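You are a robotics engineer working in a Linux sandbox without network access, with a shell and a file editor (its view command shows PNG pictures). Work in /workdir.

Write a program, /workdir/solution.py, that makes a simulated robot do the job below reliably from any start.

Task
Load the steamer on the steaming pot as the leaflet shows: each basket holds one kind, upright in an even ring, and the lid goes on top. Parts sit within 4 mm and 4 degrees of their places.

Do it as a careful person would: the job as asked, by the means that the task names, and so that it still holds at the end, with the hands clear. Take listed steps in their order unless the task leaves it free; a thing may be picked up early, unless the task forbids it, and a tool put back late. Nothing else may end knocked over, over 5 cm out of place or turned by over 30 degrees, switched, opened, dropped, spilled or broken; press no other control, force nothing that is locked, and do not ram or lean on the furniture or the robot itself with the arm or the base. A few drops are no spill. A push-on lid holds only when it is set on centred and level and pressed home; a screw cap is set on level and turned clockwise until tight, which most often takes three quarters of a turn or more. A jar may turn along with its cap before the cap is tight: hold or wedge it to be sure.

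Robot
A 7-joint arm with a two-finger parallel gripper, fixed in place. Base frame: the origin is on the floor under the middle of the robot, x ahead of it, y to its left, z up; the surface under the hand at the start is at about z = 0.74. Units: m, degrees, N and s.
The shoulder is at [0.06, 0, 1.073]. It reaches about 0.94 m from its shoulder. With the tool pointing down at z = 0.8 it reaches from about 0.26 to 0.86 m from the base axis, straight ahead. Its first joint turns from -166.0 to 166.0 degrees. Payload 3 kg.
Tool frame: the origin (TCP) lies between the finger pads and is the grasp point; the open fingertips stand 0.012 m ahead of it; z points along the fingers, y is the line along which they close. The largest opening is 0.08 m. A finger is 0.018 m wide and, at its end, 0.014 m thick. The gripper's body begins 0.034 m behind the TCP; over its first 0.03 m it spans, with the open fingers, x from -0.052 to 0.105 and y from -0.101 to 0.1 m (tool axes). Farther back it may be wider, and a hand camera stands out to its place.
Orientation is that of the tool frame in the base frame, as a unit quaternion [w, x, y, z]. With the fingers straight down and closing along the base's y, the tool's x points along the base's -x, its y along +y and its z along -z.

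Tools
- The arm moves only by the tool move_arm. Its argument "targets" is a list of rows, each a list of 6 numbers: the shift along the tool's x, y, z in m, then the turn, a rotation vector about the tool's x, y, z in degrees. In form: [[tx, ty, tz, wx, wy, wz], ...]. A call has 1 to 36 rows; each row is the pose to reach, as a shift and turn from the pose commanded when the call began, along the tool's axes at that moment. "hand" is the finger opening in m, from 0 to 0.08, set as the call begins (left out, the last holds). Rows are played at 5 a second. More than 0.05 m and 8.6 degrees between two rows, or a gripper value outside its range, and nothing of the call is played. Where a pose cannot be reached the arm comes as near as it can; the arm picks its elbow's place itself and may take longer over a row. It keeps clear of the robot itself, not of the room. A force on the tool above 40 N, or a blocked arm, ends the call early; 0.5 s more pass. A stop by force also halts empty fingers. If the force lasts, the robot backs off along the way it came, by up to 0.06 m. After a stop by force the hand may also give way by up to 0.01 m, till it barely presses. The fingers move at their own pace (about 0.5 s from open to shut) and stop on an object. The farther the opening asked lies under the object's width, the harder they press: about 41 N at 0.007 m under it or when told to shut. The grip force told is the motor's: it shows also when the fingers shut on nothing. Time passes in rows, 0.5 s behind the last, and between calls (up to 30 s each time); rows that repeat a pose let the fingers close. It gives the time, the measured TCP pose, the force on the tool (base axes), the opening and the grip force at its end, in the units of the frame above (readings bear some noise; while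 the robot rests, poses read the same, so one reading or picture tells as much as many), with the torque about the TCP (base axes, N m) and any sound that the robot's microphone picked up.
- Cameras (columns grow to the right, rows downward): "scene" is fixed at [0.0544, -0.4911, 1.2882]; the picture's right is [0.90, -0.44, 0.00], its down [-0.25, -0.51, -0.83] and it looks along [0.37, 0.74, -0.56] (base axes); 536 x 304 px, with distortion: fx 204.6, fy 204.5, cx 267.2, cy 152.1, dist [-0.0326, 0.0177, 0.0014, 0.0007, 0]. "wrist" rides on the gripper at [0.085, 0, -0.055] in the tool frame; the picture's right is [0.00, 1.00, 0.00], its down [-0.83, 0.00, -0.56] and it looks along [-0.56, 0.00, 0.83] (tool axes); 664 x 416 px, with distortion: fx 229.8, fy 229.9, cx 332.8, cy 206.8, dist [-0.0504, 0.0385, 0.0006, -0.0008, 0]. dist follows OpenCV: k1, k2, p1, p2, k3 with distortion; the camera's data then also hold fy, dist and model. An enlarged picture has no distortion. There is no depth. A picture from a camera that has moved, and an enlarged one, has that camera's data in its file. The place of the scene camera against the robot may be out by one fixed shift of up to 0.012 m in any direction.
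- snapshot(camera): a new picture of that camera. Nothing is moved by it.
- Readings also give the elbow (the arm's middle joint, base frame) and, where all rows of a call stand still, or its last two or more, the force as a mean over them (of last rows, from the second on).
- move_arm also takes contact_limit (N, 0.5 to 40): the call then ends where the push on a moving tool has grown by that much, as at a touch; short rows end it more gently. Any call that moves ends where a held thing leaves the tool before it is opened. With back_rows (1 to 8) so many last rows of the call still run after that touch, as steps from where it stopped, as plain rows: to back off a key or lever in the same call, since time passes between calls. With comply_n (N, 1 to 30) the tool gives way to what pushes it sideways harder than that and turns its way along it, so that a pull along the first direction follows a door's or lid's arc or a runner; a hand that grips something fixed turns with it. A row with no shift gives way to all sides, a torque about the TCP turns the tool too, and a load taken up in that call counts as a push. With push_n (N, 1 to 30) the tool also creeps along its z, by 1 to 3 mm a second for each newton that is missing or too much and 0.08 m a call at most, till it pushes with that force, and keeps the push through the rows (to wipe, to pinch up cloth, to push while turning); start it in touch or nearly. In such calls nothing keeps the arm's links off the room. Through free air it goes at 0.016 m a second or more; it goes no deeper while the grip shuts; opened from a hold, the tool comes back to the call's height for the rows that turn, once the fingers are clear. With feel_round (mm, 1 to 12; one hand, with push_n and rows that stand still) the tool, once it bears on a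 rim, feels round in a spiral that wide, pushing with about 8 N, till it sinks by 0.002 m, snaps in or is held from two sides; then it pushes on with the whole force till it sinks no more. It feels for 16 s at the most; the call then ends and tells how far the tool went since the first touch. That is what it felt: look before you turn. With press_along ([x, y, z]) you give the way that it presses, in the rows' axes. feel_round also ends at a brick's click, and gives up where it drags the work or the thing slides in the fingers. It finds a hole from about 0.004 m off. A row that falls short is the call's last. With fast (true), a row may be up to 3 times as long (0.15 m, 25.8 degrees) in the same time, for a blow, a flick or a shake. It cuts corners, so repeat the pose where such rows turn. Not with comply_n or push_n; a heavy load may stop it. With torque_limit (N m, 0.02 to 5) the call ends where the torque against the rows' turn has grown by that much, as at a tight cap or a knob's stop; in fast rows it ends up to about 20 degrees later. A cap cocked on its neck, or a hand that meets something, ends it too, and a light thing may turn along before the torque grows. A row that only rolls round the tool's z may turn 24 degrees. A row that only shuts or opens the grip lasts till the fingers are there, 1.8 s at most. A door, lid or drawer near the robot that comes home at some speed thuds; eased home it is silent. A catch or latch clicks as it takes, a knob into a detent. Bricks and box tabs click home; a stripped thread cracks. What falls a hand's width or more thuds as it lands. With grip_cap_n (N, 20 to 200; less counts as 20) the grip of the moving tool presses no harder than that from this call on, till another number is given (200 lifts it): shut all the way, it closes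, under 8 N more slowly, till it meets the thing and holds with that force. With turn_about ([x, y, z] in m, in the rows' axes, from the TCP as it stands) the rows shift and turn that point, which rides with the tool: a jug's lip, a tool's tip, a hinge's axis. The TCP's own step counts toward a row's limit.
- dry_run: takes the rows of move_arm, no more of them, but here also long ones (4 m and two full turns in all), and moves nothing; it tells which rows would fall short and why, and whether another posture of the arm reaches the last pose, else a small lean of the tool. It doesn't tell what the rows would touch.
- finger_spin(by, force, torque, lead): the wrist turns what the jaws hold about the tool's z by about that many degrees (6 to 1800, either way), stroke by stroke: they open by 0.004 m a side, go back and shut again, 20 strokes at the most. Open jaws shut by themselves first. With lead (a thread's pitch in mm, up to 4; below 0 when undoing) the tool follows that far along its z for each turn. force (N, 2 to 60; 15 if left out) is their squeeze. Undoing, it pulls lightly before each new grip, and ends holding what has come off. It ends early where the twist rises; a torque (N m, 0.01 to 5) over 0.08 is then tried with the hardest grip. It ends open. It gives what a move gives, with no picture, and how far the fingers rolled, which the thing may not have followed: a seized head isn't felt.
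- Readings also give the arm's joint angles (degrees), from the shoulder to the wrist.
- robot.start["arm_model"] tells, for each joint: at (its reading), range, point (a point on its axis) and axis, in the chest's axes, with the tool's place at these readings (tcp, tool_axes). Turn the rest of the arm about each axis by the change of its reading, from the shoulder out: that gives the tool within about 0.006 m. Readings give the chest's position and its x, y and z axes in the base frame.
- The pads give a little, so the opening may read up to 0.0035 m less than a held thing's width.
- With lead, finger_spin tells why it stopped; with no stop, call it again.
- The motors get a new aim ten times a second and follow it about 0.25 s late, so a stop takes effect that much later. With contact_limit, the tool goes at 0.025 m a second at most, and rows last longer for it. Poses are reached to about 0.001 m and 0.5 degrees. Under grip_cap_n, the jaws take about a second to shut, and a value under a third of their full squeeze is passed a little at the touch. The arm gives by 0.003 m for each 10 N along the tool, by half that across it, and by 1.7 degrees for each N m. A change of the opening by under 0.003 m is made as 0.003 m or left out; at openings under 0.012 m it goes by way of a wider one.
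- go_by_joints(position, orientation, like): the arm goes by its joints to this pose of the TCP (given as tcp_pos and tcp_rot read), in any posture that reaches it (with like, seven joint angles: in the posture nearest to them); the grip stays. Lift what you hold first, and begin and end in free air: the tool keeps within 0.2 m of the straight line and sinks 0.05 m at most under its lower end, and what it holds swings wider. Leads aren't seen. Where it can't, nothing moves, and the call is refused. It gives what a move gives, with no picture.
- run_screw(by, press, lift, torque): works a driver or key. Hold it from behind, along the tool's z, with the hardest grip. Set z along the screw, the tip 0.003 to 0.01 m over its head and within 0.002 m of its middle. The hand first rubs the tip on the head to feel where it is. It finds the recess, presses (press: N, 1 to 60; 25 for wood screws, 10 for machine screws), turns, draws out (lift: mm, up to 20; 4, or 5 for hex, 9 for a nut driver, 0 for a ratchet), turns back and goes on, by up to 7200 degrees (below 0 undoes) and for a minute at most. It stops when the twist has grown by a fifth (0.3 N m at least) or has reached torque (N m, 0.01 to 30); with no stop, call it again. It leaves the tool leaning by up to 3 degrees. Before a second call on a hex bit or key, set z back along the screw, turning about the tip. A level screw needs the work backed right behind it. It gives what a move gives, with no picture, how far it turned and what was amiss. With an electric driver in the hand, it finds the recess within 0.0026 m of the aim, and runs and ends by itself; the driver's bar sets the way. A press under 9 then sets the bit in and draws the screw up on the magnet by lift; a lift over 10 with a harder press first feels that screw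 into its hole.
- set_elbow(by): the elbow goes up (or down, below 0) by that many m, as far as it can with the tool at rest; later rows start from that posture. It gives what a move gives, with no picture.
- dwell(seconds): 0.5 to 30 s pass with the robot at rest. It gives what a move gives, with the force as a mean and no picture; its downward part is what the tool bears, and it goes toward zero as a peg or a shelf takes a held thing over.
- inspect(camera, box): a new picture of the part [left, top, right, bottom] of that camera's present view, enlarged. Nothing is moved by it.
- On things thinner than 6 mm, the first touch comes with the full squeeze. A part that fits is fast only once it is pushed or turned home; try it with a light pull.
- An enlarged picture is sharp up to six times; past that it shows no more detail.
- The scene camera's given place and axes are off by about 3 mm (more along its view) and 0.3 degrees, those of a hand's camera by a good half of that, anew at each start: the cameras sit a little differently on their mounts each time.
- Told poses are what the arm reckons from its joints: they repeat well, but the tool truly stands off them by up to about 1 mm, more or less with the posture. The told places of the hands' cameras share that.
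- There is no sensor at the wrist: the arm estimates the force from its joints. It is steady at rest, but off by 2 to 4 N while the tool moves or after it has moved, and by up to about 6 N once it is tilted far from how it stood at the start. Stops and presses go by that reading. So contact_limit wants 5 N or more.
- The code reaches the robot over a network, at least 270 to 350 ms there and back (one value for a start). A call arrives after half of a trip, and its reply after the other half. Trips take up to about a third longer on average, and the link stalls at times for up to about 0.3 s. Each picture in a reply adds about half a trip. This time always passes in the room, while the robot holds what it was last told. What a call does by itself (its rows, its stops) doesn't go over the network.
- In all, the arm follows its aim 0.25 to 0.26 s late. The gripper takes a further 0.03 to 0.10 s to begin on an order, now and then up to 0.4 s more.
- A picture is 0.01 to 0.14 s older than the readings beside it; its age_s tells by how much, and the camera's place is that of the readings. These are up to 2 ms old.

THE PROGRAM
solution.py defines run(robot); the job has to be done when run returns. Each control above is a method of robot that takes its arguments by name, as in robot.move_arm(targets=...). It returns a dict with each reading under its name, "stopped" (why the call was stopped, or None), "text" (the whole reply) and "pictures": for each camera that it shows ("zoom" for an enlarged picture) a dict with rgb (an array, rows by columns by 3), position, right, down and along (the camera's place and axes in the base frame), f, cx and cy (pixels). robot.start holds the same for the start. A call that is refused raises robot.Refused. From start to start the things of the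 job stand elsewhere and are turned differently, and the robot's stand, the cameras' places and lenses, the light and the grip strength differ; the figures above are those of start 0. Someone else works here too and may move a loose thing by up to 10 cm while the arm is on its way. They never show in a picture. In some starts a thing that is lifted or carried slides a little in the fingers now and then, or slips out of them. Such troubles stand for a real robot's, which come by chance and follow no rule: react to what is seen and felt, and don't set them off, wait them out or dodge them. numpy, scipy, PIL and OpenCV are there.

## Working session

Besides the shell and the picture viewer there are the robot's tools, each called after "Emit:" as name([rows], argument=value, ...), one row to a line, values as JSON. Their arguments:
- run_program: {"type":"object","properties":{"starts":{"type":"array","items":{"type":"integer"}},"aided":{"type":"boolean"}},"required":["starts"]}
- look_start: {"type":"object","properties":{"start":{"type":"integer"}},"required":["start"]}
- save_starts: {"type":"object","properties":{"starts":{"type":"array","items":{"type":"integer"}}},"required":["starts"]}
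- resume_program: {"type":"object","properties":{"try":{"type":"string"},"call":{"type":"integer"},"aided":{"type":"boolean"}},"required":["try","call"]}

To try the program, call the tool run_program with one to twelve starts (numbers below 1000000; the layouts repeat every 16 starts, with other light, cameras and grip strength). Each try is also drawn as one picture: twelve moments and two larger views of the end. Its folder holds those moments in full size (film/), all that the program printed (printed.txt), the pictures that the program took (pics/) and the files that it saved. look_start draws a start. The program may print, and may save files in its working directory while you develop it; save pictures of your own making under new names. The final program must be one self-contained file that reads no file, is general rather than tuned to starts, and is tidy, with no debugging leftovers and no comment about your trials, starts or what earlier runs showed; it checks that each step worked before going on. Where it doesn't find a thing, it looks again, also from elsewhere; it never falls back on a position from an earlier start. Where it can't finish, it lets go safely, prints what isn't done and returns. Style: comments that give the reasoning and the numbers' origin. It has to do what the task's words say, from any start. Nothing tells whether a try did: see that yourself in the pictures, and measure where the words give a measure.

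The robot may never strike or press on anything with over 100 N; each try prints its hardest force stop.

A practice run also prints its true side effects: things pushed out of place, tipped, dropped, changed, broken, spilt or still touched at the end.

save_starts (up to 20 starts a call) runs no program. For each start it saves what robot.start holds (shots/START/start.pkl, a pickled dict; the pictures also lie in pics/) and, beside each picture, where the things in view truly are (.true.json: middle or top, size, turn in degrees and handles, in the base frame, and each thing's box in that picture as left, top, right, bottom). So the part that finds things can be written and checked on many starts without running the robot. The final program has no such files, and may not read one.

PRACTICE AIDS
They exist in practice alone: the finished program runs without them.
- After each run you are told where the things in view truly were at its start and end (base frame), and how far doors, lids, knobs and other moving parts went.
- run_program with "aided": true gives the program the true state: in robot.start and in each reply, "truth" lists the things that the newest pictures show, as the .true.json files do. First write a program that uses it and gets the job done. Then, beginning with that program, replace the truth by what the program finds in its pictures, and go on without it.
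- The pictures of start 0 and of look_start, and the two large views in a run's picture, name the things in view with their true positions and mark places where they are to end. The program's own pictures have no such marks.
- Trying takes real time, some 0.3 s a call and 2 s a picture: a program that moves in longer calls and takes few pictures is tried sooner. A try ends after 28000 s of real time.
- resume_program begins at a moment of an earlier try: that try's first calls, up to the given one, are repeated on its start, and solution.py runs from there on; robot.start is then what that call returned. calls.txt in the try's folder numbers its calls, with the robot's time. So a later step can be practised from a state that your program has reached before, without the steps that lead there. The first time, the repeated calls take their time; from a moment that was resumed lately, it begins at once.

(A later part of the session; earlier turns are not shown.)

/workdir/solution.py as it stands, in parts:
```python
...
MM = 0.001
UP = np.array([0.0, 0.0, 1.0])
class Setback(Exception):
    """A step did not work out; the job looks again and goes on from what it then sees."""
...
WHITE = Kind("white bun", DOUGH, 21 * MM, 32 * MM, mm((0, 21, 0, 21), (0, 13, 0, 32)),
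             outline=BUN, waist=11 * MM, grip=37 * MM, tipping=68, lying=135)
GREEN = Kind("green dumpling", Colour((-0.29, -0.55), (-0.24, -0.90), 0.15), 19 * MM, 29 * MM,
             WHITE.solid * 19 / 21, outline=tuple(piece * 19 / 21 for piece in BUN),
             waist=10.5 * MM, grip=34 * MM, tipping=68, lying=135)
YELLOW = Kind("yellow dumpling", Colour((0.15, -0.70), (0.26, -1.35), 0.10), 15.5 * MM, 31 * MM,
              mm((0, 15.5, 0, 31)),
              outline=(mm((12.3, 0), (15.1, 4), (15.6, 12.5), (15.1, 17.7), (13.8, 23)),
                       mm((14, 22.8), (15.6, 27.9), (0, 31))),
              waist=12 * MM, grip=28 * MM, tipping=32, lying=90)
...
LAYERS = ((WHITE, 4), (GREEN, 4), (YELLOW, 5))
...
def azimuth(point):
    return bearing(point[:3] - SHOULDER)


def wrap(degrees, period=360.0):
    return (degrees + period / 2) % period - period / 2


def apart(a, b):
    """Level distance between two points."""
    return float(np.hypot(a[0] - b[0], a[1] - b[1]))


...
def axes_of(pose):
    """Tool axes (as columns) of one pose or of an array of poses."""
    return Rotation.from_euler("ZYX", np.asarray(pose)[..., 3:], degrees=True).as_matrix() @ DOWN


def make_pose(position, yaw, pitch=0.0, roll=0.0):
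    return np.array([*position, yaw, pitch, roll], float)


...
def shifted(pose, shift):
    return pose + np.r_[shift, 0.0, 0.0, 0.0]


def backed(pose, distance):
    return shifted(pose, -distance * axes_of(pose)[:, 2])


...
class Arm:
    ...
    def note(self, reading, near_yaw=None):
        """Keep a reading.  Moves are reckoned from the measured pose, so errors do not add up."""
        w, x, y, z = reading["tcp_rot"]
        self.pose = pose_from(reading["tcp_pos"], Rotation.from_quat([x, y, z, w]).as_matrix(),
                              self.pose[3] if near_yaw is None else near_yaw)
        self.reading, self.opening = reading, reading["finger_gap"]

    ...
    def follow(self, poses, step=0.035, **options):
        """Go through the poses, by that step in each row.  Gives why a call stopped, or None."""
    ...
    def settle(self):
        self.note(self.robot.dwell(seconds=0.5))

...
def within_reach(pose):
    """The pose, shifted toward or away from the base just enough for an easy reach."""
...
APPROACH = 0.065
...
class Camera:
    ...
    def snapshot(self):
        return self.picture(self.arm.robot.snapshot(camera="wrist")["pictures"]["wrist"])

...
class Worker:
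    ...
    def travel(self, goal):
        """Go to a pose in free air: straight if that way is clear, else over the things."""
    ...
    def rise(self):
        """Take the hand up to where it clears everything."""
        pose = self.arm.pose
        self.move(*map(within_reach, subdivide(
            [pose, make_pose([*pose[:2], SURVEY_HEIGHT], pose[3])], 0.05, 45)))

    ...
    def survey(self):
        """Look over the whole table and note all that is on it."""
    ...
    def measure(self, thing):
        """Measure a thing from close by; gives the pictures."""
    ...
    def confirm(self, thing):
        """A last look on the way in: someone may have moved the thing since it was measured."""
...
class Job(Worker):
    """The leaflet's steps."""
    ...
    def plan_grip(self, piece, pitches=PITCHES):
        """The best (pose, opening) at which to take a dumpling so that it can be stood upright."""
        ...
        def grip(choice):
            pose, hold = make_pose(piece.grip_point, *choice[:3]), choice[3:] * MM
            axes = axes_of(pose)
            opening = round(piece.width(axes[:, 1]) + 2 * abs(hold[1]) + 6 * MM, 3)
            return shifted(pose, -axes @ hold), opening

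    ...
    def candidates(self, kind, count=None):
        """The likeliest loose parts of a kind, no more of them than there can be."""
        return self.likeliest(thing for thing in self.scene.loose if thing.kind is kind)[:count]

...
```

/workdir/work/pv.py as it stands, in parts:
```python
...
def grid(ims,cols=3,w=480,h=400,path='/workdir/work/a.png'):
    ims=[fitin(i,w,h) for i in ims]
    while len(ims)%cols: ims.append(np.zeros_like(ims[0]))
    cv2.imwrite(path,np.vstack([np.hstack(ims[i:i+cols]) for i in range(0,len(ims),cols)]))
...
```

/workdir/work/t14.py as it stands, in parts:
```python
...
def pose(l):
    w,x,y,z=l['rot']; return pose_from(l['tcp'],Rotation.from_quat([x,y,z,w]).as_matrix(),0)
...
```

```bash
cd /workdir && cat > work/x4.py <<'EOF'


def run(robot):
    out=open('log.txt','w',buffering=1)
    job=Job(robot); job.survey(); arm=job.arm; n=0
    def rd(): r=arm.reading; return '%.1f/%.1f%s'%(r['finger_gap']*1e3,r['grip_force'],'!' if r.get('stopped') else '')
    def hand(o): arm.note(robot.move_arm(targets=[[0.0]*6],hand=float(o),grip_cap_n=200))
    def truth(piece):
        T=robot.snapshot(camera='wrist').get('truth') or []
        T=[x for x in T if piece.kind.name.split()[0] in x['name']]
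        if not T: return None
        x=min(T,key=lambda x:np.linalg.norm(arm.pose[:3]-x['centre']))
        return ((np.array(x['centre'])-arm.pose[:3])@axes_of(arm.pose)*1e3).round(1).tolist(),x['tilt']
    for kind in (YELLOW,GREEN):
        for piece in job.candidates(kind,dict(LAYERS)[kind])[:5 if kind is YELLOW else 2]:
            try:
                job.measure(piece)
                plan=piece.tilt<3 and job.plan_grip(piece,[0.0])
                if not plan: continue
                force,by=((2,-6),(3,-60),(2,-120))[n%3]; n+=1
                print('#',kind.name,(piece.foot*1e3).round(),'force',force,'by',by,file=out)
                for k in range(2):
                    plan=job.plan_grip(piece,[0.0])
                    hand(2*kind.radius+6*MM); grip=plan[0]
                    job.travel(backed(grip,APPROACH)); job.confirm(piece); arm.follow([grip],step=0.01,contact_limit=10)
                    t=arm.reading['time']
                    try: r=robot.finger_spin(by=by,force=force,lead=-0.2)
                    except robot.Refused as e: print('refused',e,file=out); break
                    arm.note(r); print('  ',repr(r['text'][-330:]) if k==0 else '',file=out)
                    L=[rd(),'%.1fs'%(r['time']-t),(arm.pose-grip)[2:4].round(4)]
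                    for i in range(4): arm.settle(); L.append(rd())
                    p=arm.pose; arm.follow([backed(p,0.03)],step=0.012); L+=['|',rd()]; arm.settle(); L+=[rd(),truth(piece)]
                    arm.follow([backed(grip,0.001)],step=0.006); hand(2*kind.radius+8*MM)
                    arm.follow([backed(grip,APPROACH)],step=0.015)
                    print(*L,file=out)
                    job.measure(piece)
                    if piece.tilt>3: print('tilted',piece.tilt,file=out); break
            except Setback as why: print('skip',why,file=out); hand(0.06); job.rise()
EOF
cat src/p*.py work/x4.py > solution.py; python3 -m py_compile solution.py; rm -rf __pycache__
```

```text
(no output)
```

Emit:
run_program(starts=[51], aided=true)

```text
start 51: the program ran to its end; ended at 429 s after 222 calls; force stops 0; side effects: st jade1 broken; st jade2 broken; st open0 broken; st open1 broken; st open2 broken; st open3 broken; picture: runs/030_start51/film.png
truly, at the start (base frame, m): steaming pot middle [0.432, 0.476, 0.77], turned -45.0 degrees; bamboo basket middle [0.33, 0.65, 0.768], turned -43.0 degrees; white bun middle [0.596, 0.404, 0.766], turned -51.0 degrees; white bun middle [0.618, 0.198, 0.766], turned 75.0 degrees; white bun middle [0.707, 0.164, 0.761], turned -65.0 degrees; white bun middle [0.701, 0.08, 0.756], turned -48.0 degrees; bamboo basket middle [0.225, 0.848, 0.768], turned 102.0 degrees; round green dumpling middle [0.843, 0.226, 0.754], turned -165.0 degrees; round green dumpling middle [0.503, 0.346, 0.764], turned -89.0 degrees; round green dumpling middle [0.433, 0.274, 0.764], turned -79.0 degrees; round green dumpling middle [0.765, 0.459, 0.754], turned -162.0 degrees; bamboo basket middle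 [0.187, 0.518, 0.768], turned 36.0 degrees; open yellow dumpling middle [0.687, 0.324, 0.765], turned -103.0 degrees; open yellow dumpling middle [0.704, 0.261, 0.765], turned 2.0 degrees; open yellow dumpling middle [0.632, 0.029, 0.755], turned 153.0 degrees; open yellow dumpling middle [0.471, 0.123, 0.755], turned -61.0 degrees
truly, at the end (base frame, m): steaming pot middle [0.432, 0.476, 0.77], turned -45.0 degrees; bamboo basket middle [0.33, 0.65, 0.768], turned -43.0 degrees; white bun middle [0.596, 0.404, 0.766], turned -51.0 degrees; white bun middle [0.618, 0.198, 0.766], turned 75.0 degrees; white bun middle [0.707, 0.164, 0.761], turned -65.0 degrees; white bun middle [0.701, 0.08, 0.756], turned -48.0 degrees; bamboo basket middle [0.225, 0.848, 0.768], turned 102.0 degrees; round green dumpling middle [0.843, 0.226, 0.754], turned -165.0 degrees; round green dumpling middle [0.504, 0.347, 0.764], turned -83.0 degrees; round green dumpling middle [0.434, 0.274, 0.764], turned -78.0 degrees; round green dumpling middle [0.765, 0.459, 0.754], turned -162.0 degrees; bamboo basket middle [0.187, 0.518, 0.768], turned 36.0 degrees; open yellow dumpling middle [0.688, 0.323, 0.765], turned -99.0 degrees; open yellow dumpling middle [0.704, 0.26, 0.765], turned 69.0 degrees; open yellow dumpling middle [0.633, 0.029, 0.755], turned -144.0 degrees; open yellow dumpling middle [0.47, 0.123, 0.755], turned -57.0 degrees
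```

```bash
cd /workdir && cat runs/030_start51/log.txt | cut -c1-420
```

```text
# yellow dumpling [687. 323. 750.] force 2 by -6
   '2]\nmean force: [0.63, 0.96, 0.22]\nwrist_torque: [-0.11, 0.23, -0.19]\nfinger_gap: 0.0286\ngrip_force: 0.0\njoint angles: [19.1, 52.3, 9.8, 86.0, -11.6, 42.5, -32.3]\nelbow: [0.3389, 0.1111, 1.202]\nchest position: [0.0001, -0.0001, 1.0729]\nchest axes: [[1.0, 0.0, 0.0], [0.0, 1.0, 0.0], [0.0, 0.0, 1.0]]\nfingers rolled: -6.0\nstrokes: 1'
28.6/0.0 4.9s [0.    5.914] 28.6/0.0 28.6/0.1 28.6/0.0 28.6/0.1 | 28.6/0.0 28.6/0.1 ([0.1, -0.2, 32.4], 0)
skip the yellow dumpling is not where it was
# yellow dumpling [703. 260. 750.] force 3 by -60
   ']\nmean force: [0.66, 0.18, -0.81]\nwrist_torque: [0.05, 0.17, -0.07]\nfinger_gap: 0.0309\ngrip_force: 0.0\njoint angles: [6.1, 51.9, 18.5, 89.4, -21.8, 42.1, -81.0]\nelbow: [0.3518, 0.0579, 1.206]\nchest position: [0.0001, -0.0001, 1.0729]\nchest axes: [[1.0, 0.0, 0.0], [0.0, 1.0, 0.0], [0.0, 0.0, 1.0]]\nfingers rolled: -60.0\nstrokes: 1'
30.9/0.0 6.5s [7.00000e-04 5.99722e+01] 30.9/0.1 30.9/0.0 30.9/0.1 30.9/0.1 | 30.9/0.0 30.9/0.0 ([0.0, -0.2, 32.2], 0)
skip the yellow dumpling is not where it was
# yellow dumpling [701. 439. 740.] force 2 by -120
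   ', -0.32]\nfinger_gap: 0.0178\ngrip_force: 16.9\njoint angles: [20.1, 71.8, 26.6, 54.3, -29.7, 59.5, -132.8]\nelbow: [0.3511, 0.1461, 1.1011]\nchest position: [0.0001, -0.0001, 1.0729]\nchest axes: [[1.0, 0.0, 0.0], [0.0, 1.0, 0.0], [0.0, 0.0, 1.0]]\nfingers rolled: -120.0\nstrokes: 2\nstopped: it has come off its thread and is still held'
17.8/16.9! 8.4s [4.300000e-03 1.199904e+02] 10.9/37.5 10.9/37.9 10.9/37.8 10.9/37.7 | 10.9/37.4 10.9/37.7 ([-9.3, 116.3, 26.6], 0)
skip the yellow dumpling is not where it was
# yellow dumpling [470. 122. 740.] force 2 by -6
   '6]\nmean force: [0.92, 1.64, 0.66]\nwrist_torque: [-0.17, 0.09, -0.17]\nfinger_gap: 0.0313\ngrip_force: 0.1\njoint angles: [17.5, 23.2, -0.4, 148.0, 3.4, 8.9, -51.9]\nelbow: [0.2509, 0.0599, 1.3309]\nchest position: [0.0001, -0.0001, 1.0729]\nchest axes: [[1.0, 0.0, 0.0], [0.0, 1.0, 0.0], [0.0, 0.0, 1.0]]\nfingers rolled: -6.0\nstrokes: 1'
31.3/0.1 5.4s [-1.0000e-04  5.9607e+00] 31.3/0.0 31.3/0.1 31.3/0.1 31.3/0.1 | 31.3/0.1 31.3/0.0 ([-0.6, -0.2, 32.0], 0)
tilted 88.45703229271318
# yellow dumpling [631.  28. 740.] force 3 by -60
   'mean force: [-0.29, -0.19, 0.16]\nwrist_torque: [0.18, 0.23, -0.02]\nfinger_gap: 0.0294\ngrip_force: 0.0\njoint angles: [-7.7, 36.4, 9.4, 119.6, -13.5, 25.0, -109.7]\nelbow: [0.3118, -0.02, 1.279]\nchest position: [0.0001, -0.0001, 1.0729]\nchest axes: [[1.0, 0.0, 0.0], [0.0, 1.0, 0.0], [0.0, 0.0, 1.0]]\nfingers rolled: -60.0\nstrokes: 1'
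29.4/0.0 6.4s [1.10000e-03 5.97376e+01] 29.4/0.1 29.4/0.0 29.4/0.2 29.4/0.1 | 29.4/0.1 29.4/0.0 ([-0.0, -0.6, 33.2], 0)
skip the yellow dumpling is not where it was
# green dumpling [433. 273. 749.] force 2 by -120
   ', -0.24]\nfinger_gap: 0.021\ngrip_force: 17.1\njoint angles: [-2.5, 29.1, 31.2, 139.6, -45.5, 20.7, -109.0]\nelbow: [0.2768, 0.0328, 1.3152]\nchest position: [0.0001, -0.0001, 1.0729]\nchest axes: [[1.0, 0.0, 0.0], [0.0, 1.0, 0.0], [0.0, 0.0, 1.0]]\nfingers rolled: -120.0\nstrokes: 2\nstopped: it has come off its thread and is still held'
21.0/17.1! 8.5s [4.100000e-03 1.199089e+02] 13.0/28.7 12.8/27.2 12.8/26.8 12.8/26.9 | 12.8/27.5 12.8/27.3 ([-1.1, -0.5, 0.5], 0)
skip the green dumpling is not where it was
# green dumpling [503. 346. 749.] force 2 by -6
   ']\nmean force: [-0.61, -0.3, -0.42]\nwrist_torque: [0.03, 0.0, -0.03]\nfinger_gap: 0.0334\ngrip_force: 0.0\njoint angles: [14.9, 36.4, 20.9, 121.2, -27.9, 26.8, -72.1]\nelbow: [0.2941, 0.093, 1.281]\nchest position: [0.0001, -0.0001, 1.0729]\nchest axes: [[1.0, 0.0, 0.0], [0.0, 1.0, 0.0], [0.0, 0.0, 1.0]]\nfingers rolled: -6.0\nstrokes: 1'
33.4/0.0 5.6s [3.0000e-04 6.3242e+00] 33.4/0.0 33.4/0.1 33.4/0.0 33.4/0.1 | 33.4/0.0 33.4/0.0 ([0.5, -0.6, 31.1], 0)
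skip the green dumpling is not where it was
```

```bash
cd /workdir && cat > work/x5.py <<'EOF'


def run(robot):
    out=open('log.txt','w',buffering=1)
    job=Job(robot); job.survey(); arm=job.arm; n=0
    def rd(): r=arm.reading; return '%.1f/%.1f%s'%(r['finger_gap']*1e3,r['grip_force'],'!' if r.get('stopped') else '')
    def hand(o): arm.note(robot.move_arm(targets=[[0.0]*6],hand=float(o),grip_cap_n=200))
    def truth(piece):
        T=robot.snapshot(camera='wrist').get('truth') or []
        T=[x for x in T if piece.kind.name.split()[0] in x['name']]
        if not T: return None
        x=min(T,key=lambda x:np.linalg.norm(arm.pose[:3]-x['centre']))
        return ((np.array(x['centre'])-arm.pose[:3])@axes_of(arm.pose)*1e3).round(1).tolist(),x['tilt']
    for kind in (WHITE,YELLOW,GREEN):
        for piece in job.candidates(kind,dict(LAYERS)[kind])[:5 if kind is YELLOW else 3]:
            try:
                job.measure(piece)
                plan=piece.tilt<3 and job.plan_grip(piece,[0.0])
                if not plan: continue
                W=2*kind.radius; n+=1
                print('#',kind.name,(piece.foot*1e3).round(),file=out)
                hand(W+14*MM); grip=backed(make_pose(piece.grip_point,plan[0][3]),5*MM)
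                job.travel(backed(grip,APPROACH)); job.confirm(piece); arm.follow([grip],step=0.01,contact_limit=10)
                if n<=2:
                    L=[]
                    for k in range(16):
                        hand(W+14*MM); arm.follow([shifted(grip,axes_of(grip)[:,1]*(-1)**k*3*MM)])
                        hand(W+1.5*MM); L.append(rd())
                    print('one pad',*L,file=out); hand(W+14*MM); arm.follow([grip])
                for rep in range(3):
                    L=[]
                    for d in (3,2,1,0,-1,-2,-3,-4):
                        hand(W+(d+4)*MM); hand(W+d*MM); F=[arm.reading['grip_force']]; g=[arm.opening]
                        for i in range(3 if d<=0 else 0): arm.settle(); F.append(arm.reading['grip_force']); g.append(arm.opening)
                        if d<=0: L.append('%d:%s/%s'%(d,','.join('%.1f'%(x*1e3) for x in dict.fromkeys(g)),','.join('%.1f'%f for f in F)))
                        if d<=0 and np.mean(F[1:])>0.3: break
                    t0=truth(piece); up=backed(grip,APPROACH)
                    arm.follow([up],step=0.015); L+=['|',rd()]; t1=truth(piece)
                    far=within_reach(shifted(up,[0,0,0.12]))+[0,0,0,60 if grip[3]-azimuth(grip)<50 else -60,0,0]
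                    arm.follow([far,up]); L+=[rd()]; robot.dwell(seconds=10); t2=truth(piece)
                    arm.follow([backed(grip,0.001)],step=0.01); hand(W+8*MM)
                    print(*L,t0,t1,t2,file=out)
                    if not t2 or abs(t2[0][2])>12 and abs(t1[0][2])<12: break
                    arm.follow([grip])
                hand(W+14*MM); arm.follow([backed(grip,APPROACH)],step=0.015)
            except Setback as why: print('skip',why,file=out); hand(0.06); job.rise()
EOF
cat src/p*.py work/x5.py > solution.py; python3 -m py_compile solution.py; rm -rf __pycache__
```

```text
(no output)
```

Emit:
run_program(starts=[51,47], aided=true)

```text
start 51: the program ran to its end; ended at 1800 s after 1041 calls; force stops 3, the hardest at 94 N; side effects: st open2 broken; st open4 broken; picture: runs/031_start51/film.png
truly, at the start (base frame, m): steaming pot middle [0.432, 0.476, 0.77], turned -45.0 degrees; bamboo basket middle [0.33, 0.65, 0.768], turned -43.0 degrees; white bun middle [0.596, 0.404, 0.766], turned -51.0 degrees; white bun middle [0.618, 0.198, 0.766], turned 75.0 degrees; white bun middle [0.707, 0.164, 0.761], turned -65.0 degrees; white bun middle [0.701, 0.08, 0.756], turned -48.0 degrees; bamboo basket middle [0.225, 0.848, 0.768], turned 102.0 degrees; round green dumpling middle [0.843, 0.226, 0.754], turned -165.0 degrees; round green dumpling middle [0.503, 0.346, 0.764], turned -89.0 degrees; round green dumpling middle [0.433, 0.274, 0.764], turned -79.0 degrees; round green dumpling middle [0.765, 0.459, 0.754], turned -162.0 degrees; bamboo basket middle [0.187, 0.518, 0.768], turned 36.0 degrees; open yellow dumpling middle [0.687, 0.324, 0.765], turned -103.0 degrees; open yellow dumpling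 middle [0.704, 0.261, 0.765], turned 2.0 degrees; open yellow dumpling middle [0.632, 0.029, 0.755], turned 153.0 degrees; open yellow dumpling middle [0.471, 0.123, 0.755], turned -61.0 degrees
truly, at the end (base frame, m): steaming pot middle [0.432, 0.476, 0.77], turned -45.0 degrees; bamboo basket middle [0.33, 0.65, 0.768], turned -43.0 degrees; white bun middle [0.596, 0.404, 0.766], turned -51.0 degrees; white bun middle [0.708, 0.163, 0.761], turned -62.0 degrees; white bun middle [0.704, 0.085, 0.756], turned -41.0 degrees; bamboo basket middle [0.225, 0.848, 0.768], turned 102.0 degrees; round green dumpling middle [0.843, 0.226, 0.754], turned -165.0 degrees; round green dumpling middle [0.503, 0.347, 0.764], turned -90.0 degrees; round green dumpling middle [0.434, 0.274, 0.764], turned -77.0 degrees; round green dumpling middle [0.765, 0.459, 0.754], turned -162.0 degrees; bamboo basket middle [0.187, 0.518, 0.768], turned 36.0 degrees; open yellow dumpling middle [0.687, 0.324, 0.765], turned -101.0 degrees; open yellow dumpling middle [0.664, 0.028, 0.751], turned 167.0 degrees; open yellow dumpling middle [0.471, 0.122, 0.755], turned -52.0 degrees; open yellow dumpling middle [0.702, 0.446, 0.752], turned -35.0 degrees; bamboo lid middle [0.039, 0.651, 0.769], turned 144.0 degrees

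start 47: the program ran to its end; ended at 1636 s after 987 calls; force stops 1, the hardest at 72 N; side effects: none; picture: runs/031_start47/film.png
truly, at the start (base frame, m): steaming pot middle [0.494, 0.461, 0.77], turned -42.0 degrees; bamboo basket middle [0.404, 0.644, 0.768], turned -41.0 degrees; white bun middle [0.6, 0.251, 0.766], turned -166.0 degrees; white bun middle [0.668, 0.286, 0.766], turned -166.0 degrees; white bun middle [0.687, 0.025, 0.756], turned 12.0 degrees; white bun middle [0.801, 0.132, 0.756], turned -177.0 degrees; bamboo basket middle [0.294, 0.834, 0.768], turned -132.0 degrees; round green dumpling middle [0.806, 0.345, 0.759], turned -111.0 degrees; round green dumpling middle [0.57, 0.314, 0.764], turned -125.0 degrees; round green dumpling middle [0.609, 0.068, 0.754], turned -47.0 degrees; round green dumpling middle [0.454, 0.238, 0.754], turned 123.0 degrees; bamboo basket middle [0.265, 0.513, 0.768], turned 35.0 degrees; open yellow dumpling middle [0.624, 0.458, 0.755], turned 45.0 degrees; open yellow dumpling middle [0.785, 0.263, 0.765], turned -27.0 degrees; open yellow dumpling middle [0.514, 0.166, 0.755], turned 95.0 degrees; open yellow dumpling middle [0.678, 0.161, 0.765], turned 63.0 degrees
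truly, at the end (base frame, m): steaming pot middle [0.494, 0.461, 0.77], turned -42.0 degrees; bamboo basket middle [0.404, 0.644, 0.768], turned -41.0 degrees; white bun middle [0.598, 0.253, 0.766], turned -179.0 degrees; white bun middle [0.667, 0.285, 0.766], turned -150.0 degrees; white bun middle [0.798, 0.133, 0.756], turned -178.0 degrees; bamboo basket middle [0.294, 0.834, 0.768], turned -132.0 degrees; round green dumpling middle [0.807, 0.346, 0.759], turned -113.0 degrees; round green dumpling middle [0.569, 0.315, 0.764], turned -124.0 degrees; round green dumpling middle [0.454, 0.239, 0.755], turned 121.0 degrees; bamboo basket middle [0.265, 0.513, 0.768], turned 35.0 degrees; open yellow dumpling middle [0.624, 0.458, 0.755], turned 45.0 degrees; open yellow dumpling middle [0.785, 0.265, 0.765], turned -23.0 degrees; open yellow dumpling middle [0.514, 0.164, 0.755], turned 86.0 degrees; open yellow dumpling middle [0.678, 0.162, 0.765], turned 77.0 degrees; open yellow dumpling middle [0.655, 0.211, 0.765], turned -127.0 degrees; bamboo lid middle [0.105, 0.652, 0.769], turned -135.0 degrees
```

```bash
cd /workdir && cat runs/031_start51/log.txt runs/031_start47/log.txt | sed 's/, /,/g' | cut -c1-260
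```

```text
# white bun [618. 197. 750.]
one pad 43.9/0.1 43.9/0.0 43.9/0.0 43.9/0.0 43.9/0.0 43.9/0.1 43.9/0.1 43.9/0.0 43.9/0.0 43.9/0.0 43.9/0.1 43.9/0.0 43.9/0.1 43.9/0.0 43.9/0.0 43.9/0.0
0:41.8/0.1,0.1,0.0,0.0 -1:40.7/0.0,0.1,0.1,0.2 -2:39.9/1.0,0.8,0.4,0.7 | 39.9/0.8 39.9/1.0 ([-1.2,0.0,0.3],0) ([-1.4,-0.1,0.8],1) ([-0.8,-0.4,0.2],1)
0:42.0/0.0,0.0,0.0,0.0 -1:40.9/0.0,0.0,0.0,0.1 -2:39.9/0.2,0.4,0.2,0.2 -3:37.8/2.1,1.7,1.6,2.0 | 37.8/1.6 37.8/2.0 ([-0.6,0.2,0.4],0) ([-1.7,-0.2,0.4],0) ([-1.8,0.4,1.6],1)
0:41.8/0.0,0.0,0.2,0.0 -1:40.7/0.1,0.1,0.0,0.0 -2:39.9/0.6,0.3,0.5,1.0 | 39.9/1.0 39.9/0.4 ([-0.7,0.4,-0.1],0) ([-0.8,-0.1,0.3],0) ([-0.9,0.4,0.2],0)
# white bun [701.  79. 740.]
one pad 43.9/0.1 43.9/0.0 43.9/0.0 43.9/0.2 43.9/0.1 43.9/0.0 43.9/0.1 43.9/0.0 43.9/0.1 43.9/0.0 43.9/0.0 43.9/0.0 43.9/0.1 43.9/0.0 43.9/0.1 43.9/0.0
0:42.0/0.0,0.0,0.0,0.0 -1:40.9/0.0,0.1,0.1,0.0 -2:39.9/0.4,0.2,0.8,0.0 | 39.9/0.7 39.9/0.2 ([-5.5,0.1,-0.0],0) ([-6.1,-0.7,0.1],0) ([-6.0,-0.2,0.4],0)
0:42.0/0.0,0.2,0.0,0.1 -1:40.9/0.0,0.0,0.3,0.0 -2:39.9/0.2,0.1,0.2,0.4 -3:37.6,37.4/2.3,1.7,2.1,1.9 | 37.4/1.8 37.4/2.4 ([-4.6,-0.3,0.1],0) ([-4.5,-0.2,-0.5],0) ([-5.0,0.3,0.3],0)
0:42.2/0.1,0.0,0.0,0.0 -1:41.4/0.0,0.0,0.1,0.1 -2:40.3/0.6,0.5,0.1,0.0 -3:37.6/1.6,1.9,2.0,1.5 | 37.6/1.8 37.6/1.4 ([-5.9,-0.5,0.3],0) ([-5.8,-0.2,-0.3],0) ([-6.1,0.3,0.3],0)
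# yellow dumpling [687. 323. 750.]
0:31.5/0.2,0.1,0.2,0.1 -1:30.4/0.0,0.1,0.1,0.0 -2:28.8/1.4,0.9,0.9,0.7 | 29.0/2.8 29.2/2.8 ([-0.2,0.9,0.9],0) ([0.2,0.5,8.0],0) ([-0.2,-0.3,8.3],0)
0:30.7/0.1,0.0,0.1,0.2 -1:29.8/0.3,0.2,0.2,0.7 | 29.8/1.1 29.8/0.8 ([1.2,0.5,2.7],0) ([-0.2,0.1,8.7],0) ([0.5,-0.4,9.3],1)
0:30.9/0.0,0.1,0.2,0.0 -1:29.8/0.2,0.2,0.5,0.5 | 29.8/0.2 29.8/0.7 ([0.2,-0.2,1.7],0) ([-0.1,0.5,10.8],1) ([1.3,-0.0,10.3],0)
# yellow dumpling [703. 260. 750.]
0:30.9/0.1,0.1,0.0,0.0 -1:30.0/0.0,0.5,0.6,1.0 | 30.0/0.2 30.0/0.9 ([-0.7,-0.0,2.8],0) ([-0.3,-0.1,8.2],0) ([-0.8,0.3,8.2],0)
0:31.1/0.1,0.0,0.0,0.1 -1:29.6/0.1,0.0,0.0,0.0 -2:28.8/0.1,0.1,0.5,0.3 -3:27.9/1.1,0.8,0.7,0.9 | 27.9/0.5 28.6/3.1 ([-2.3,0.0,2.9],0) ([-2.3,-0.2,2.0],0) ([-2.2,-0.4,8.1],1)
0:31.1/0.1,0.1,0.0,0.2 -1:30.0/0.1,0.1,0.0,0.0 -2:29.2/0.2,0.3,0.3,0.1 -3:27.9/0.0,0.1,0.1,0.0 -4:27.1/0.2,0.5,0.4,0.7 | 27.5/2.5 27.5/3.1 ([-2.8,-0.4,1.8],0) ([-2.8,0.5,8.0],0) ([-2.7,0.2,7.6],0)
# yellow dumpling [701. 439. 741.]
0:31.1/0.0,0.1,0.0,0.0 -1:30.2/0.1,0.0,0.1,0.1 -2:29.4,29.2/0.4,0.3,0.3,0.5 | 29.2/0.1 29.2/0.1 ([-84.6,80.0,-8.1],0) ([-84.3,79.7,57.9],0) ([-84.6,78.7,58.2],0)
0:31.3,31.1/0.1,0.1,0.0,0.1 -1:30.0/0.1,0.1,0.1,0.0 -2:29.8/0.1,0.0,0.0,0.0 -3:26.5/1.8,1.7,1.7,1.7 | 26.5/1.2 26.2/1.7 ([-82.2,78.2,-11.3],0) ([-83.8,78.8,56.2],0) ([-85.2,79.6,59.0],0)
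0:31.3/0.0,0.0,0.1,0.1 -1:30.2/0.1,0.1,0.1,0.0 -2:26.9,29.8,27.9/1.7,0.1,0.4,0.3 -3:28.1/0.4,0.4,0.3,0.9 | 27.9/0.0 27.9/0.2 ([-84.2,79.1,-7.4],0) ([-84.8,78.2,57.1],0) ([-84.8,79.5,58.2],0)
# yellow dumpling [470. 122. 740.]
0:31.1/0.1,0.0,0.0,0.1 -1:31.1/0.0,0.0,0.0,0.1 -2:27.5/2.9,2.1,2.8,2.8 | 27.5/2.2 27.5/2.4 ([0.1,0.0,2.9],0) ([0.9,-0.0,1.8],0) ([-0.0,0.1,2.4],0)
0:30.7/0.1,0.5,0.7,0.2 | 30.7/0.0 30.7/0.0 ([1.2,-0.1,2.4],0) ([0.9,-1.0,67.8],0) ([1.3,0.1,67.2],0)
0:30.7/0.0,0.1,0.0,0.1 -1:29.6/1.0,0.8,0.6,0.3 | 29.8/1.4 29.8/1.3 ([0.6,0.1,2.4],0) ([0.5,-0.6,8.2],0) ([0.8,-0.0,8.1],0)
# yellow dumpling [631.  28. 741.]
0:30.9/0.3,0.9,0.3,0.0 | 30.7/0.0 30.7/0.0 ([-0.6,-0.1,2.4],0) ([-0.9,0.0,67.8],0) ([-0.3,-0.6,67.8],0)
0:30.9/0.1,0.0,0.1,0.1 -1:29.8,30.0/0.9,1.1,0.4,0.5 | 29.8/0.1 29.8/0.0 ([-0.7,0.2,2.6],0) ([-14.6,-4.3,67.6],0) ([-14.1,-3.6,66.9],0)
0:30.7/0.1,0.0,0.1,0.1 -1:29.6/0.0,0.0,0.0,0.0 -2:28.8/0.1,0.1,0.0,0.0 -3:27.7/0.1,0.1,0.1,0.1 -4:26.7/0.1,0.0,0.1,0.0 | 26.7/0.0 26.7/0.2 ([-20.9,2.7,1.3],4) ([-18.4,2.7,72.1],4) ([-18.0,4.2,71.0],4)
# green dumpling [503. 346. 750.]
0:37.8/0.1,0.6,0.6,0.1 | 37.8/0.7 37.8/0.5 ([0.2,-0.4,1.6],0) ([0.4,-0.7,1.7],0) ([1.3,-0.3,1.3],0)
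0:37.8/0.3,0.4,0.2,0.2 -1:37.0/0.5,0.6,0.9,0.2 | 37.0/0.7 37.0/0.0 ([0.7,-0.3,1.7],0) ([0.5,0.1,0.5],0) ([-0.2,-0.1,1.0],1)
0:37.8/0.1,0.0,0.0,0.2 -1:36.7/0.1,0.2,0.1,0.4 -2:35.9/1.0,0.7,0.7,0.6 | 35.9/0.1 35.9/1.0 ([-1.0,-0.3,2.1],0) ([-1.1,0.1,2.1],0) ([-0.2,-0.2,1.4],1)
# green dumpling [433. 273. 750.]
0:37.8/0.0,0.1,0.0,0.0 -1:37.0/0.7,0.0,0.6,0.7 | 37.0/0.1 37.0/1.0 ([0.1,-0.1,1.3],0) ([-0.7,0.2,0.9],0) ([0.2,-0.1,0.2],0)
0:38.0/0.0,0.0,0.0,0.1 -1:37.2/0.0,0.4,0.0,0.1 -2:35.7,35.9/0.1,0.9,0.6,0.8 | 35.9/0.9 35.9/0.3 ([-1.2,0.1,0.9],0) ([-0.6,0.3,0.9],0) ([-0.5,0.2,-0.0],0)
0:37.8/0.1,0.0,0.0,0.0 -1:37.0/0.0,0.0,0.2,0.0 -2:35.9/0.4,0.1,0.3,0.6 | 35.9/0.4 35.9/0.3 ([-0.2,0.4,2.2],0) ([-0.5,0.4,2.2],0) ([-0.8,0.8,1.5],0)
# white bun [600. 251. 749.]
one pad 43.6/0.0 43.6/0.1 43.6/0.1 43.6/0.0 43.6/0.0 43.6/0.1 43.6/0.1 43.6/0.1 43.6/0.1 43.6/0.0 43.6/0.1 43.6/0.1 43.6/0.1 43.6/0.1 43.6/0.1 43.6/0.0
0:42.4/0.1,0.1,0.2,0.0 -1:40.6/0.2,0.1,0.2,0.7 | 40.6/0.5 40.6/0.7 ([-0.5,0.2,-1.8],0) ([-0.5,-0.2,-1.9],0) ([-0.3,-0.5,-2.2],1)
0:41.6/0.0,0.0,0.0,0.1 -1:40.8/0.4,0.4,0.4,0.5 | 40.8/0.5 40.8/0.8 ([0.6,-0.4,-0.7],0) ([-0.0,-0.1,-0.8],0) ([0.2,0.0,-0.7],0)
0:41.6/0.0,0.1,0.0,0.1 -1:40.8/0.1,0.1,0.2,0.1 -2:39.8,40.0/0.5,0.1,0.6,0.2 -3:38.8,39.2/0.1,0.8,0.9,1.2 | 39.2/0.1 39.2/0.6 ([1.1,-0.2,-1.1],0) ([0.9,0.1,-0.7],0) ([1.1,-0.4,-1.9],0)
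# white bun [668. 287. 749.]
one pad 43.2/0.0 43.2/0.0 43.2/0.1 43.2/0.1 43.2/0.0 43.2/0.1 43.2/0.0 43.2/0.0 43.2/0.0 43.2/0.1 43.2/0.0 43.2/0.2 43.2/0.0 43.2/0.0 43.2/0.1 43.2/0.1
0:42.2/0.0,0.0,0.1,0.1 -1:41.2/0.0,0.0,0.1,0.0 -2:40.4/0.8,0.7,0.7,0.6 | 40.4/0.1 40.4/0.6 ([2.3,-0.3,-0.4],0) ([2.5,0.0,-0.4],1) ([1.6,-0.5,-0.8],0)
0:42.4/0.0,0.2,0.1,0.2 -1:41.4/0.1,0.1,0.0,0.0 -2:38.4,41.2/2.0,0.0,0.1,0.0 -3:38.8/1.2,1.1,1.2,1.5 | 38.8/1.2 38.8/1.0 ([3.4,0.1,-0.1],0) ([2.9,-0.9,-0.3],1) ([3.0,0.1,0.3],0)
0:41.6/0.0,0.0,0.1,0.0 -1:40.8/0.1,0.0,0.4,0.1 -2:39.8/0.8,0.3,0.4,0.3 | 39.8/0.3 39.8/0.0 ([2.0,-0.2,-0.5],0) ([1.5,-0.8,-0.9],1) ([2.3,0.1,-0.7],1)
# white bun [800. 132. 740.]
0:41.8/0.1,0.0,0.0,0.1 -1:40.8/0.1,0.1,0.1,0.1 -2:40.0/0.6,0.0,0.0,0.1 -3:36.4,39.2/2.8,1.0,0.8,1.3 | 39.2/0.5 39.2/0.9 ([0.5,-0.1,-0.6],0) ([-0.5,0.7,-1.0],0) ([0.2,-0.2,2.5],4)
0:42.2/0.1,0.0,0.1,0.0 -1:41.2/0.0,0.1,0.1,0.0 -2:40.2,40.4/0.6,0.7,0.1,0.7 | 40.4/0.5 40.4/0.6 ([-0.1,0.2,-0.6],0) ([0.5,-0.7,-0.9],0) ([0.0,0.1,0.2],0)
0:42.4/0.0,0.2,0.0,0.0 -1:41.6/0.0,0.1,0.0,0.0 -2:38.2,41.2/1.7,0.0,0.0,0.0 -3:38.6/1.1,0.7,2.0,1.2 | 38.6/1.2 38.6/1.4 ([1.6,-0.8,-0.5],0) ([1.3,-0.3,-0.3],0) ([1.6,-0.4,-1.0],0)
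# yellow dumpling [784. 263. 750.]
0:30.8/0.0,0.3,0.7,0.1 | 30.8/0.9 30.8/0.4 ([-0.5,-0.4,1.0],0) ([-0.2,-0.5,9.7],0) ([-1.0,-0.2,9.5],0)
0:30.8/0.5,0.4,0.1,0.1 -1:30.2/0.8,0.7,0.6,1.0 | 30.2/0.3 30.2/0.7 ([0.2,-0.4,1.5],0) ([-1.0,-0.4,1.0],0) ([0.1,-0.0,1.4],0)
0:31.2/0.2,0.0,0.2,0.1 -1:28.8/2.3,2.0,1.9,1.7 | 28.8/2.1 28.8/2.1 ([-1.5,-0.4,2.3],0) ([-1.1,-0.8,1.9],0) ([-0.3,-0.2,2.0],1)
# yellow dumpling [678. 161. 750.]
0:30.8/0.3,0.1,0.1,0.4 -1:30.2/0.7,0.7,0.9,0.9 | 30.2/0.5 30.2/1.1 ([-0.0,0.1,1.2],0) ([-0.2,0.0,1.3],0) ([-0.0,-0.4,1.0],0)
0:31.2/0.0,0.0,0.0,0.0 -1:28.8/2.6,2.5,1.7,2.2 | 28.8/2.8 28.8/1.9 ([-0.3,-0.4,1.5],0) ([0.4,0.0,2.2],1) ([0.4,-0.3,2.1],1)
0:30.8/0.2,0.6,0.4,0.4 | 30.8/0.0 30.8/0.1 ([1.9,-0.1,1.6],0) ([0.7,-0.3,66.2],0) ([1.3,-0.3,66.0],0)
# yellow dumpling [654. 211. 750.]
0:30.6/0.1,0.0,0.1,0.1 -1:29.8/0.1,0.2,0.4,0.3 | 29.8/0.8 29.8/0.7 ([51.2,-16.9,2.1],1) ([52.0,-17.3,66.8],1) ([51.6,-16.8,67.2],1)
0:30.8/0.0,0.1,0.1,0.0 -1:30.0,29.8/0.5,0.2,0.9,0.2 | 29.8/0.7 29.8/0.2 ([52.1,-17.0,1.8],1) ([52.0,-17.3,67.5],1) ([50.9,-17.2,66.9],1)
0:31.0/0.0,0.1,0.0,0.0 -1:30.0/0.0,0.3,0.2,0.6 | 30.0/0.0 30.0/0.1 ([51.4,-17.5,2.0],1) ([51.3,-17.4,67.3],1) ([51.5,-17.3,67.2],1)
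# yellow dumpling [513. 165. 740.]
0:31.0/0.1,0.2,0.0,0.1 -1:30.4/0.5,0.7,0.6,0.4 | 30.2/0.0 30.2/0.0 ([0.1,0.3,0.8],0) ([0.9,1.0,67.3],0) ([0.2,0.2,67.0],0)
0:31.2/0.1,0.0,0.1,0.0 -1:30.2/0.1,0.2,0.1,0.1 -2:27.8,27.6/1.8,2.8,2.1,2.2 | 27.6/2.5 27.6/2.5 ([-0.2,-0.0,2.6],0) ([-0.5,0.6,2.6],0) ([-0.8,0.3,2.2],1)
0:30.8/0.1,0.0,0.1,0.0 -1:29.8,30.0/0.5,0.6,0.8,0.2 | 29.8/0.8 29.8/0.6 ([-0.2,0.1,1.8],0) ([-0.1,0.2,8.5],0) ([-0.5,0.6,8.5],0)
# green dumpling [570. 314. 750.]
0:37.8/0.0,0.0,0.0,0.1 -1:37.0/0.2,0.1,0.6,0.1 -2:34.6/1.9,1.8,1.5,1.6 | 34.4/1.2 34.4/1.0 ([-0.9,-0.6,0.1],0) ([-0.2,0.0,0.5],1) ([-0.1,-0.7,0.0],0)
0:37.6/0.0,0.1,0.0,0.1 -1:36.8/0.4,0.9,0.5,0.5 | 36.8/0.0 36.8/0.2 ([-0.9,-0.4,-0.0],0) ([-0.4,-0.5,0.4],1) ([-0.5,0.3,0.6],1)
0:37.6/0.0,0.0,0.1,0.0 -1:36.8/0.1,0.2,0.4,0.7 | 36.8/0.5 36.8/0.2 ([-0.5,-0.8,1.2],0) ([-0.9,-1.1,0.5],1) ([-0.4,0.6,1.0],0)
# green dumpling [454. 238. 739.]
0:37.8/0.0,0.1,0.0,0.0 -1:37.2,37.0/0.9,0.4,0.3,0.2 -2:36.0,36.4/0.1,0.3,1.1,0.8 | 35.6/0.0 35.6/0.1 ([-0.5,0.2,-0.0],0) ([-0.2,-0.4,64.5],0) ([0.0,-0.9,65.4],0)
0:38.2/0.0,0.0,0.0,0.0 -1:37.6,37.4/0.2,0.3,0.7,0.3 | 37.6/0.1 37.6/0.1 ([0.1,-0.6,-0.2],0) ([-0.7,-0.7,-0.2],0) ([-0.3,-0.4,0.1],1)
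0:38.4/0.1,0.2,0.1,0.0 -1:35.6,38.2/2.0,0.2,0.0,0.0 -2:35.8,35.6/1.0,0.8,1.4,1.5 | 35.6/1.0 35.6/1.1 ([-0.3,-0.6,0.4],0) ([-0.6,-0.1,0.8],0) ([-0.5,-0.1,0.8],0)
```

```bash
cd /workdir && head -3 runs/031_start51/calls.txt | cut -c1-300; grep -n -i "stop" runs/031_start51/calls.txt | grep -v -i "left the tool" | cut -c1-330 | head; grep -n -i "stop" runs/031_start47/calls.txt | grep -v -i "left the tool" | cut -c1-330 | head -5; ls runs/030_start51/pics | wc -l; ls runs/030_start51/pics | grep png | tr '\n' ' ' | cut -c1-1500; cat work/pv.py
```

```text
1 1.6 s move_arm
2 5.2 s move_arm
3 8.8 s go_by_joints
126
000_scene.png 000_wrist.png 005_wrist.png 008_wrist.png 010_wrist.png 013_wrist.png 015_wrist.png 018_wrist.png 020_wrist.png 023_wrist.png 025_wrist.png 028_wrist.png 030_wrist.png 033_wrist.png 035_wrist.png 042_zoom.png 046_zoom.png 050_zoom.png 053_zoom.png 055_zoom.png 058_zoom.png 060_zoom.png 063_zoom.png 066_zoom.png 078_wrist.png 084_zoom.png 086_zoom.png 091_zoom.png 093_zoom.png 097_zoom.png 108_wrist.png 113_zoom.png 116_zoom.png 120_zoom.png 123_zoom.png 126_zoom.png 136_wrist.png 142_zoom.png 145_zoom.png 150_zoom.png 152_zoom.png 156_zoom.png 166_wrist.png 172_zoom.png 174_zoom.png 176_zoom.png 178_zoom.png 182_zoom.png 192_wrist.png 197_zoom.png 199_zoom.png 205_zoom.png 207_zoom.png 210_zoom.png 220_wrist.png 226_zoom.png 228_zoom.png 232_zoom.png 235_zoom.png 239_zoom.png 249_wrist.png 255_zoom.png 257_zoom.png 
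import sys,cv2,glob,numpy as np
def pics(run):
    f=sorted(glob.glob('/workdir/runs/%s/pics/*.png'%run),key=lambda x:int(x.split('/')[-1].split('_')[0]))
    return [x for x in f if not x.split('/')[-1].startswith('000')]
def fitin(im,w,h):
    s=min(w/im.shape[1],h/im.shape[0]); x=cv2.resize(im,None,fx=s,fy=s,interpolation=cv2.INTER_AREA); o=np.zeros((h,w,3),np.uint8); x=x[:h,:w]; o[:x.shape[0],:x.shape[1]]=x; return o
def grid(ims,cols=3,w=480,h=400,path='/workdir/work/a.png'):
    ims=[fitin(i,w,h) for i in ims]
    while len(ims)%cols: ims.append(np.zeros_like(ims[0]))
    cv2.imwrite(path,np.vstack([np.hstack(ims[i:i+cols]) for i in range(0,len(ims),cols)]))
if __name__=='__main__':
    ims=[]
    for a in sys.argv[1:]:
        run,ns=a.split(':'); P=pics(run)
        ims+=[cv2.imread(P[int(n)-1]) for n in ns.split(',')]
    print([i.shape for i in ims]); grid(ims)
```

```bash
cd /workdir && python3 - <<'EOF'
import cv2,sys
sys.path.insert(0,'work')
from pv import grid
grid([cv2.imread('runs/030_start51/pics/%s_zoom.png'%n) for n in ('063','066','084','086','093','097')],cols=3,w=420,h=380)
EOF
sed -n 1,1041p runs/031_start51/calls.txt | awk 'NF>4' | head -20; cat runs/031_start51/printed.txt | head
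```

```text
(no output)
```

View /workdir/work/a.png

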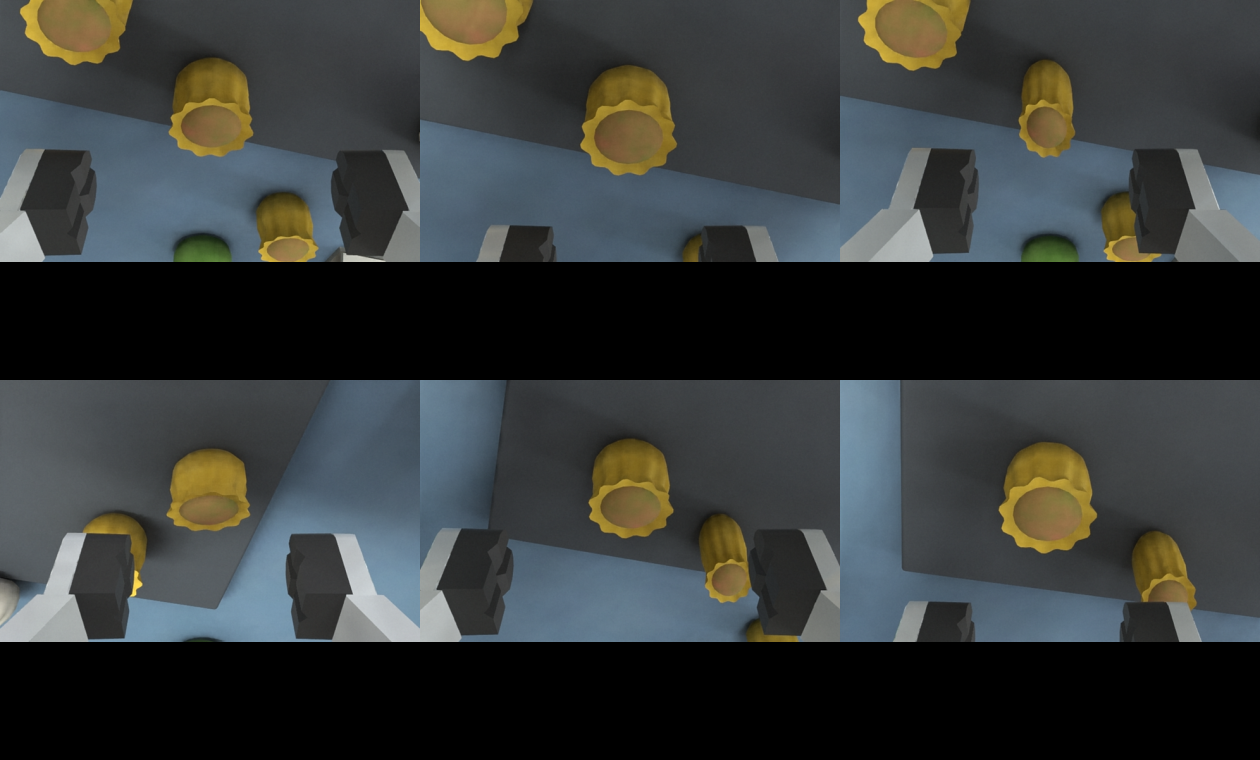

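```bash
cd /workdir && cat > work/x6.py <<'EOF'


def run(robot):
    out=open('log.txt','w',buffering=1)
    job=Job(robot); job.survey(); arm=job.arm; n=0; rng=np.random.default_rng(int(arm.pose[0]*1e5))
    def rd(): r=arm.reading; return '%.1f/%.1f'%(r['finger_gap']*1e3,r['grip_force'])
    def hand(o): arm.note(robot.move_arm(targets=[[0.0]*6],hand=float(o),grip_cap_n=200))
    def go(*p,**k):
        why=arm.follow(p,**k)
        if why: print('STOP',why[:80],arm.pose.round(3),arm.reading['joint angles'],file=out)
    def truth(near):
        T=robot.snapshot(camera='wrist').get('truth') or []
        T=[x for x in T if 'yellow' in x['name'] and apart(x['centre'],near)<.025]
        return T[0] if T else None
    kind=YELLOW
    for piece in job.candidates(kind,5):
        try:
            job.measure(piece)
            plan=piece.tilt<3 and job.plan_grip(piece,[0.0])
            if not plan: continue
            print('#',(piece.foot*1e3).round(),file=out)
            hand(.045); job.travel(backed(plan[0],APPROACH)); foot=piece.foot.copy()
            for aim in (30.2,29.6,29.0):
                for h in rng.permutation([14,17,20,23,26,30]):
                    T=truth(foot)
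                    if not T or T['tilt']>4: raise Setback('lost %s'%T)
                    foot[:2]=np.array(T['centre'][:2]); z0=T['centre'][2]
                    grip=make_pose(foot+h*MM*UP,plan[0][3]); up=backed(grip,.04)
                    go(up); go(grip,step=.01,contact_limit=10)
                    hand(aim*MM); F=[arm.reading['grip_force']]
                    for i in range(3): arm.settle(); F.append(arm.reading['grip_force'])
                    a='%.1f/%.2f max %.1f'%(arm.opening*1e3,np.mean(F[1:]),max(F))
                    go(up,step=.015); T=truth(foot); s1=(z0+.04-T['centre'][2])*1e3 if T else 99
                    go(backed(grip,.11),up); T=truth(foot); s2=(z0+.04-T['centre'][2])*1e3 if T else 99
                    print(aim,h,a,'slide %.0f %.0f'%(s1,s2),rd(),'tilt',T and T['tilt'],'yaw %.0f'%wrap(T['yaw']-grip[3],90) if T else '',T and T['size'],file=out)
                    if s2<25: go(backed(grip,(max(s2,0)+1)*MM),step=.01,contact_limit=10)
                    hand(.045); go(up,step=.015)
        except Setback as why: print('skip',why,file=out); hand(0.06); job.rise()
EOF
cat src/p*.py work/x6.py > solution.py; python3 -m py_compile solution.py; rm -rf __pycache__
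```

```text
(no output)
```

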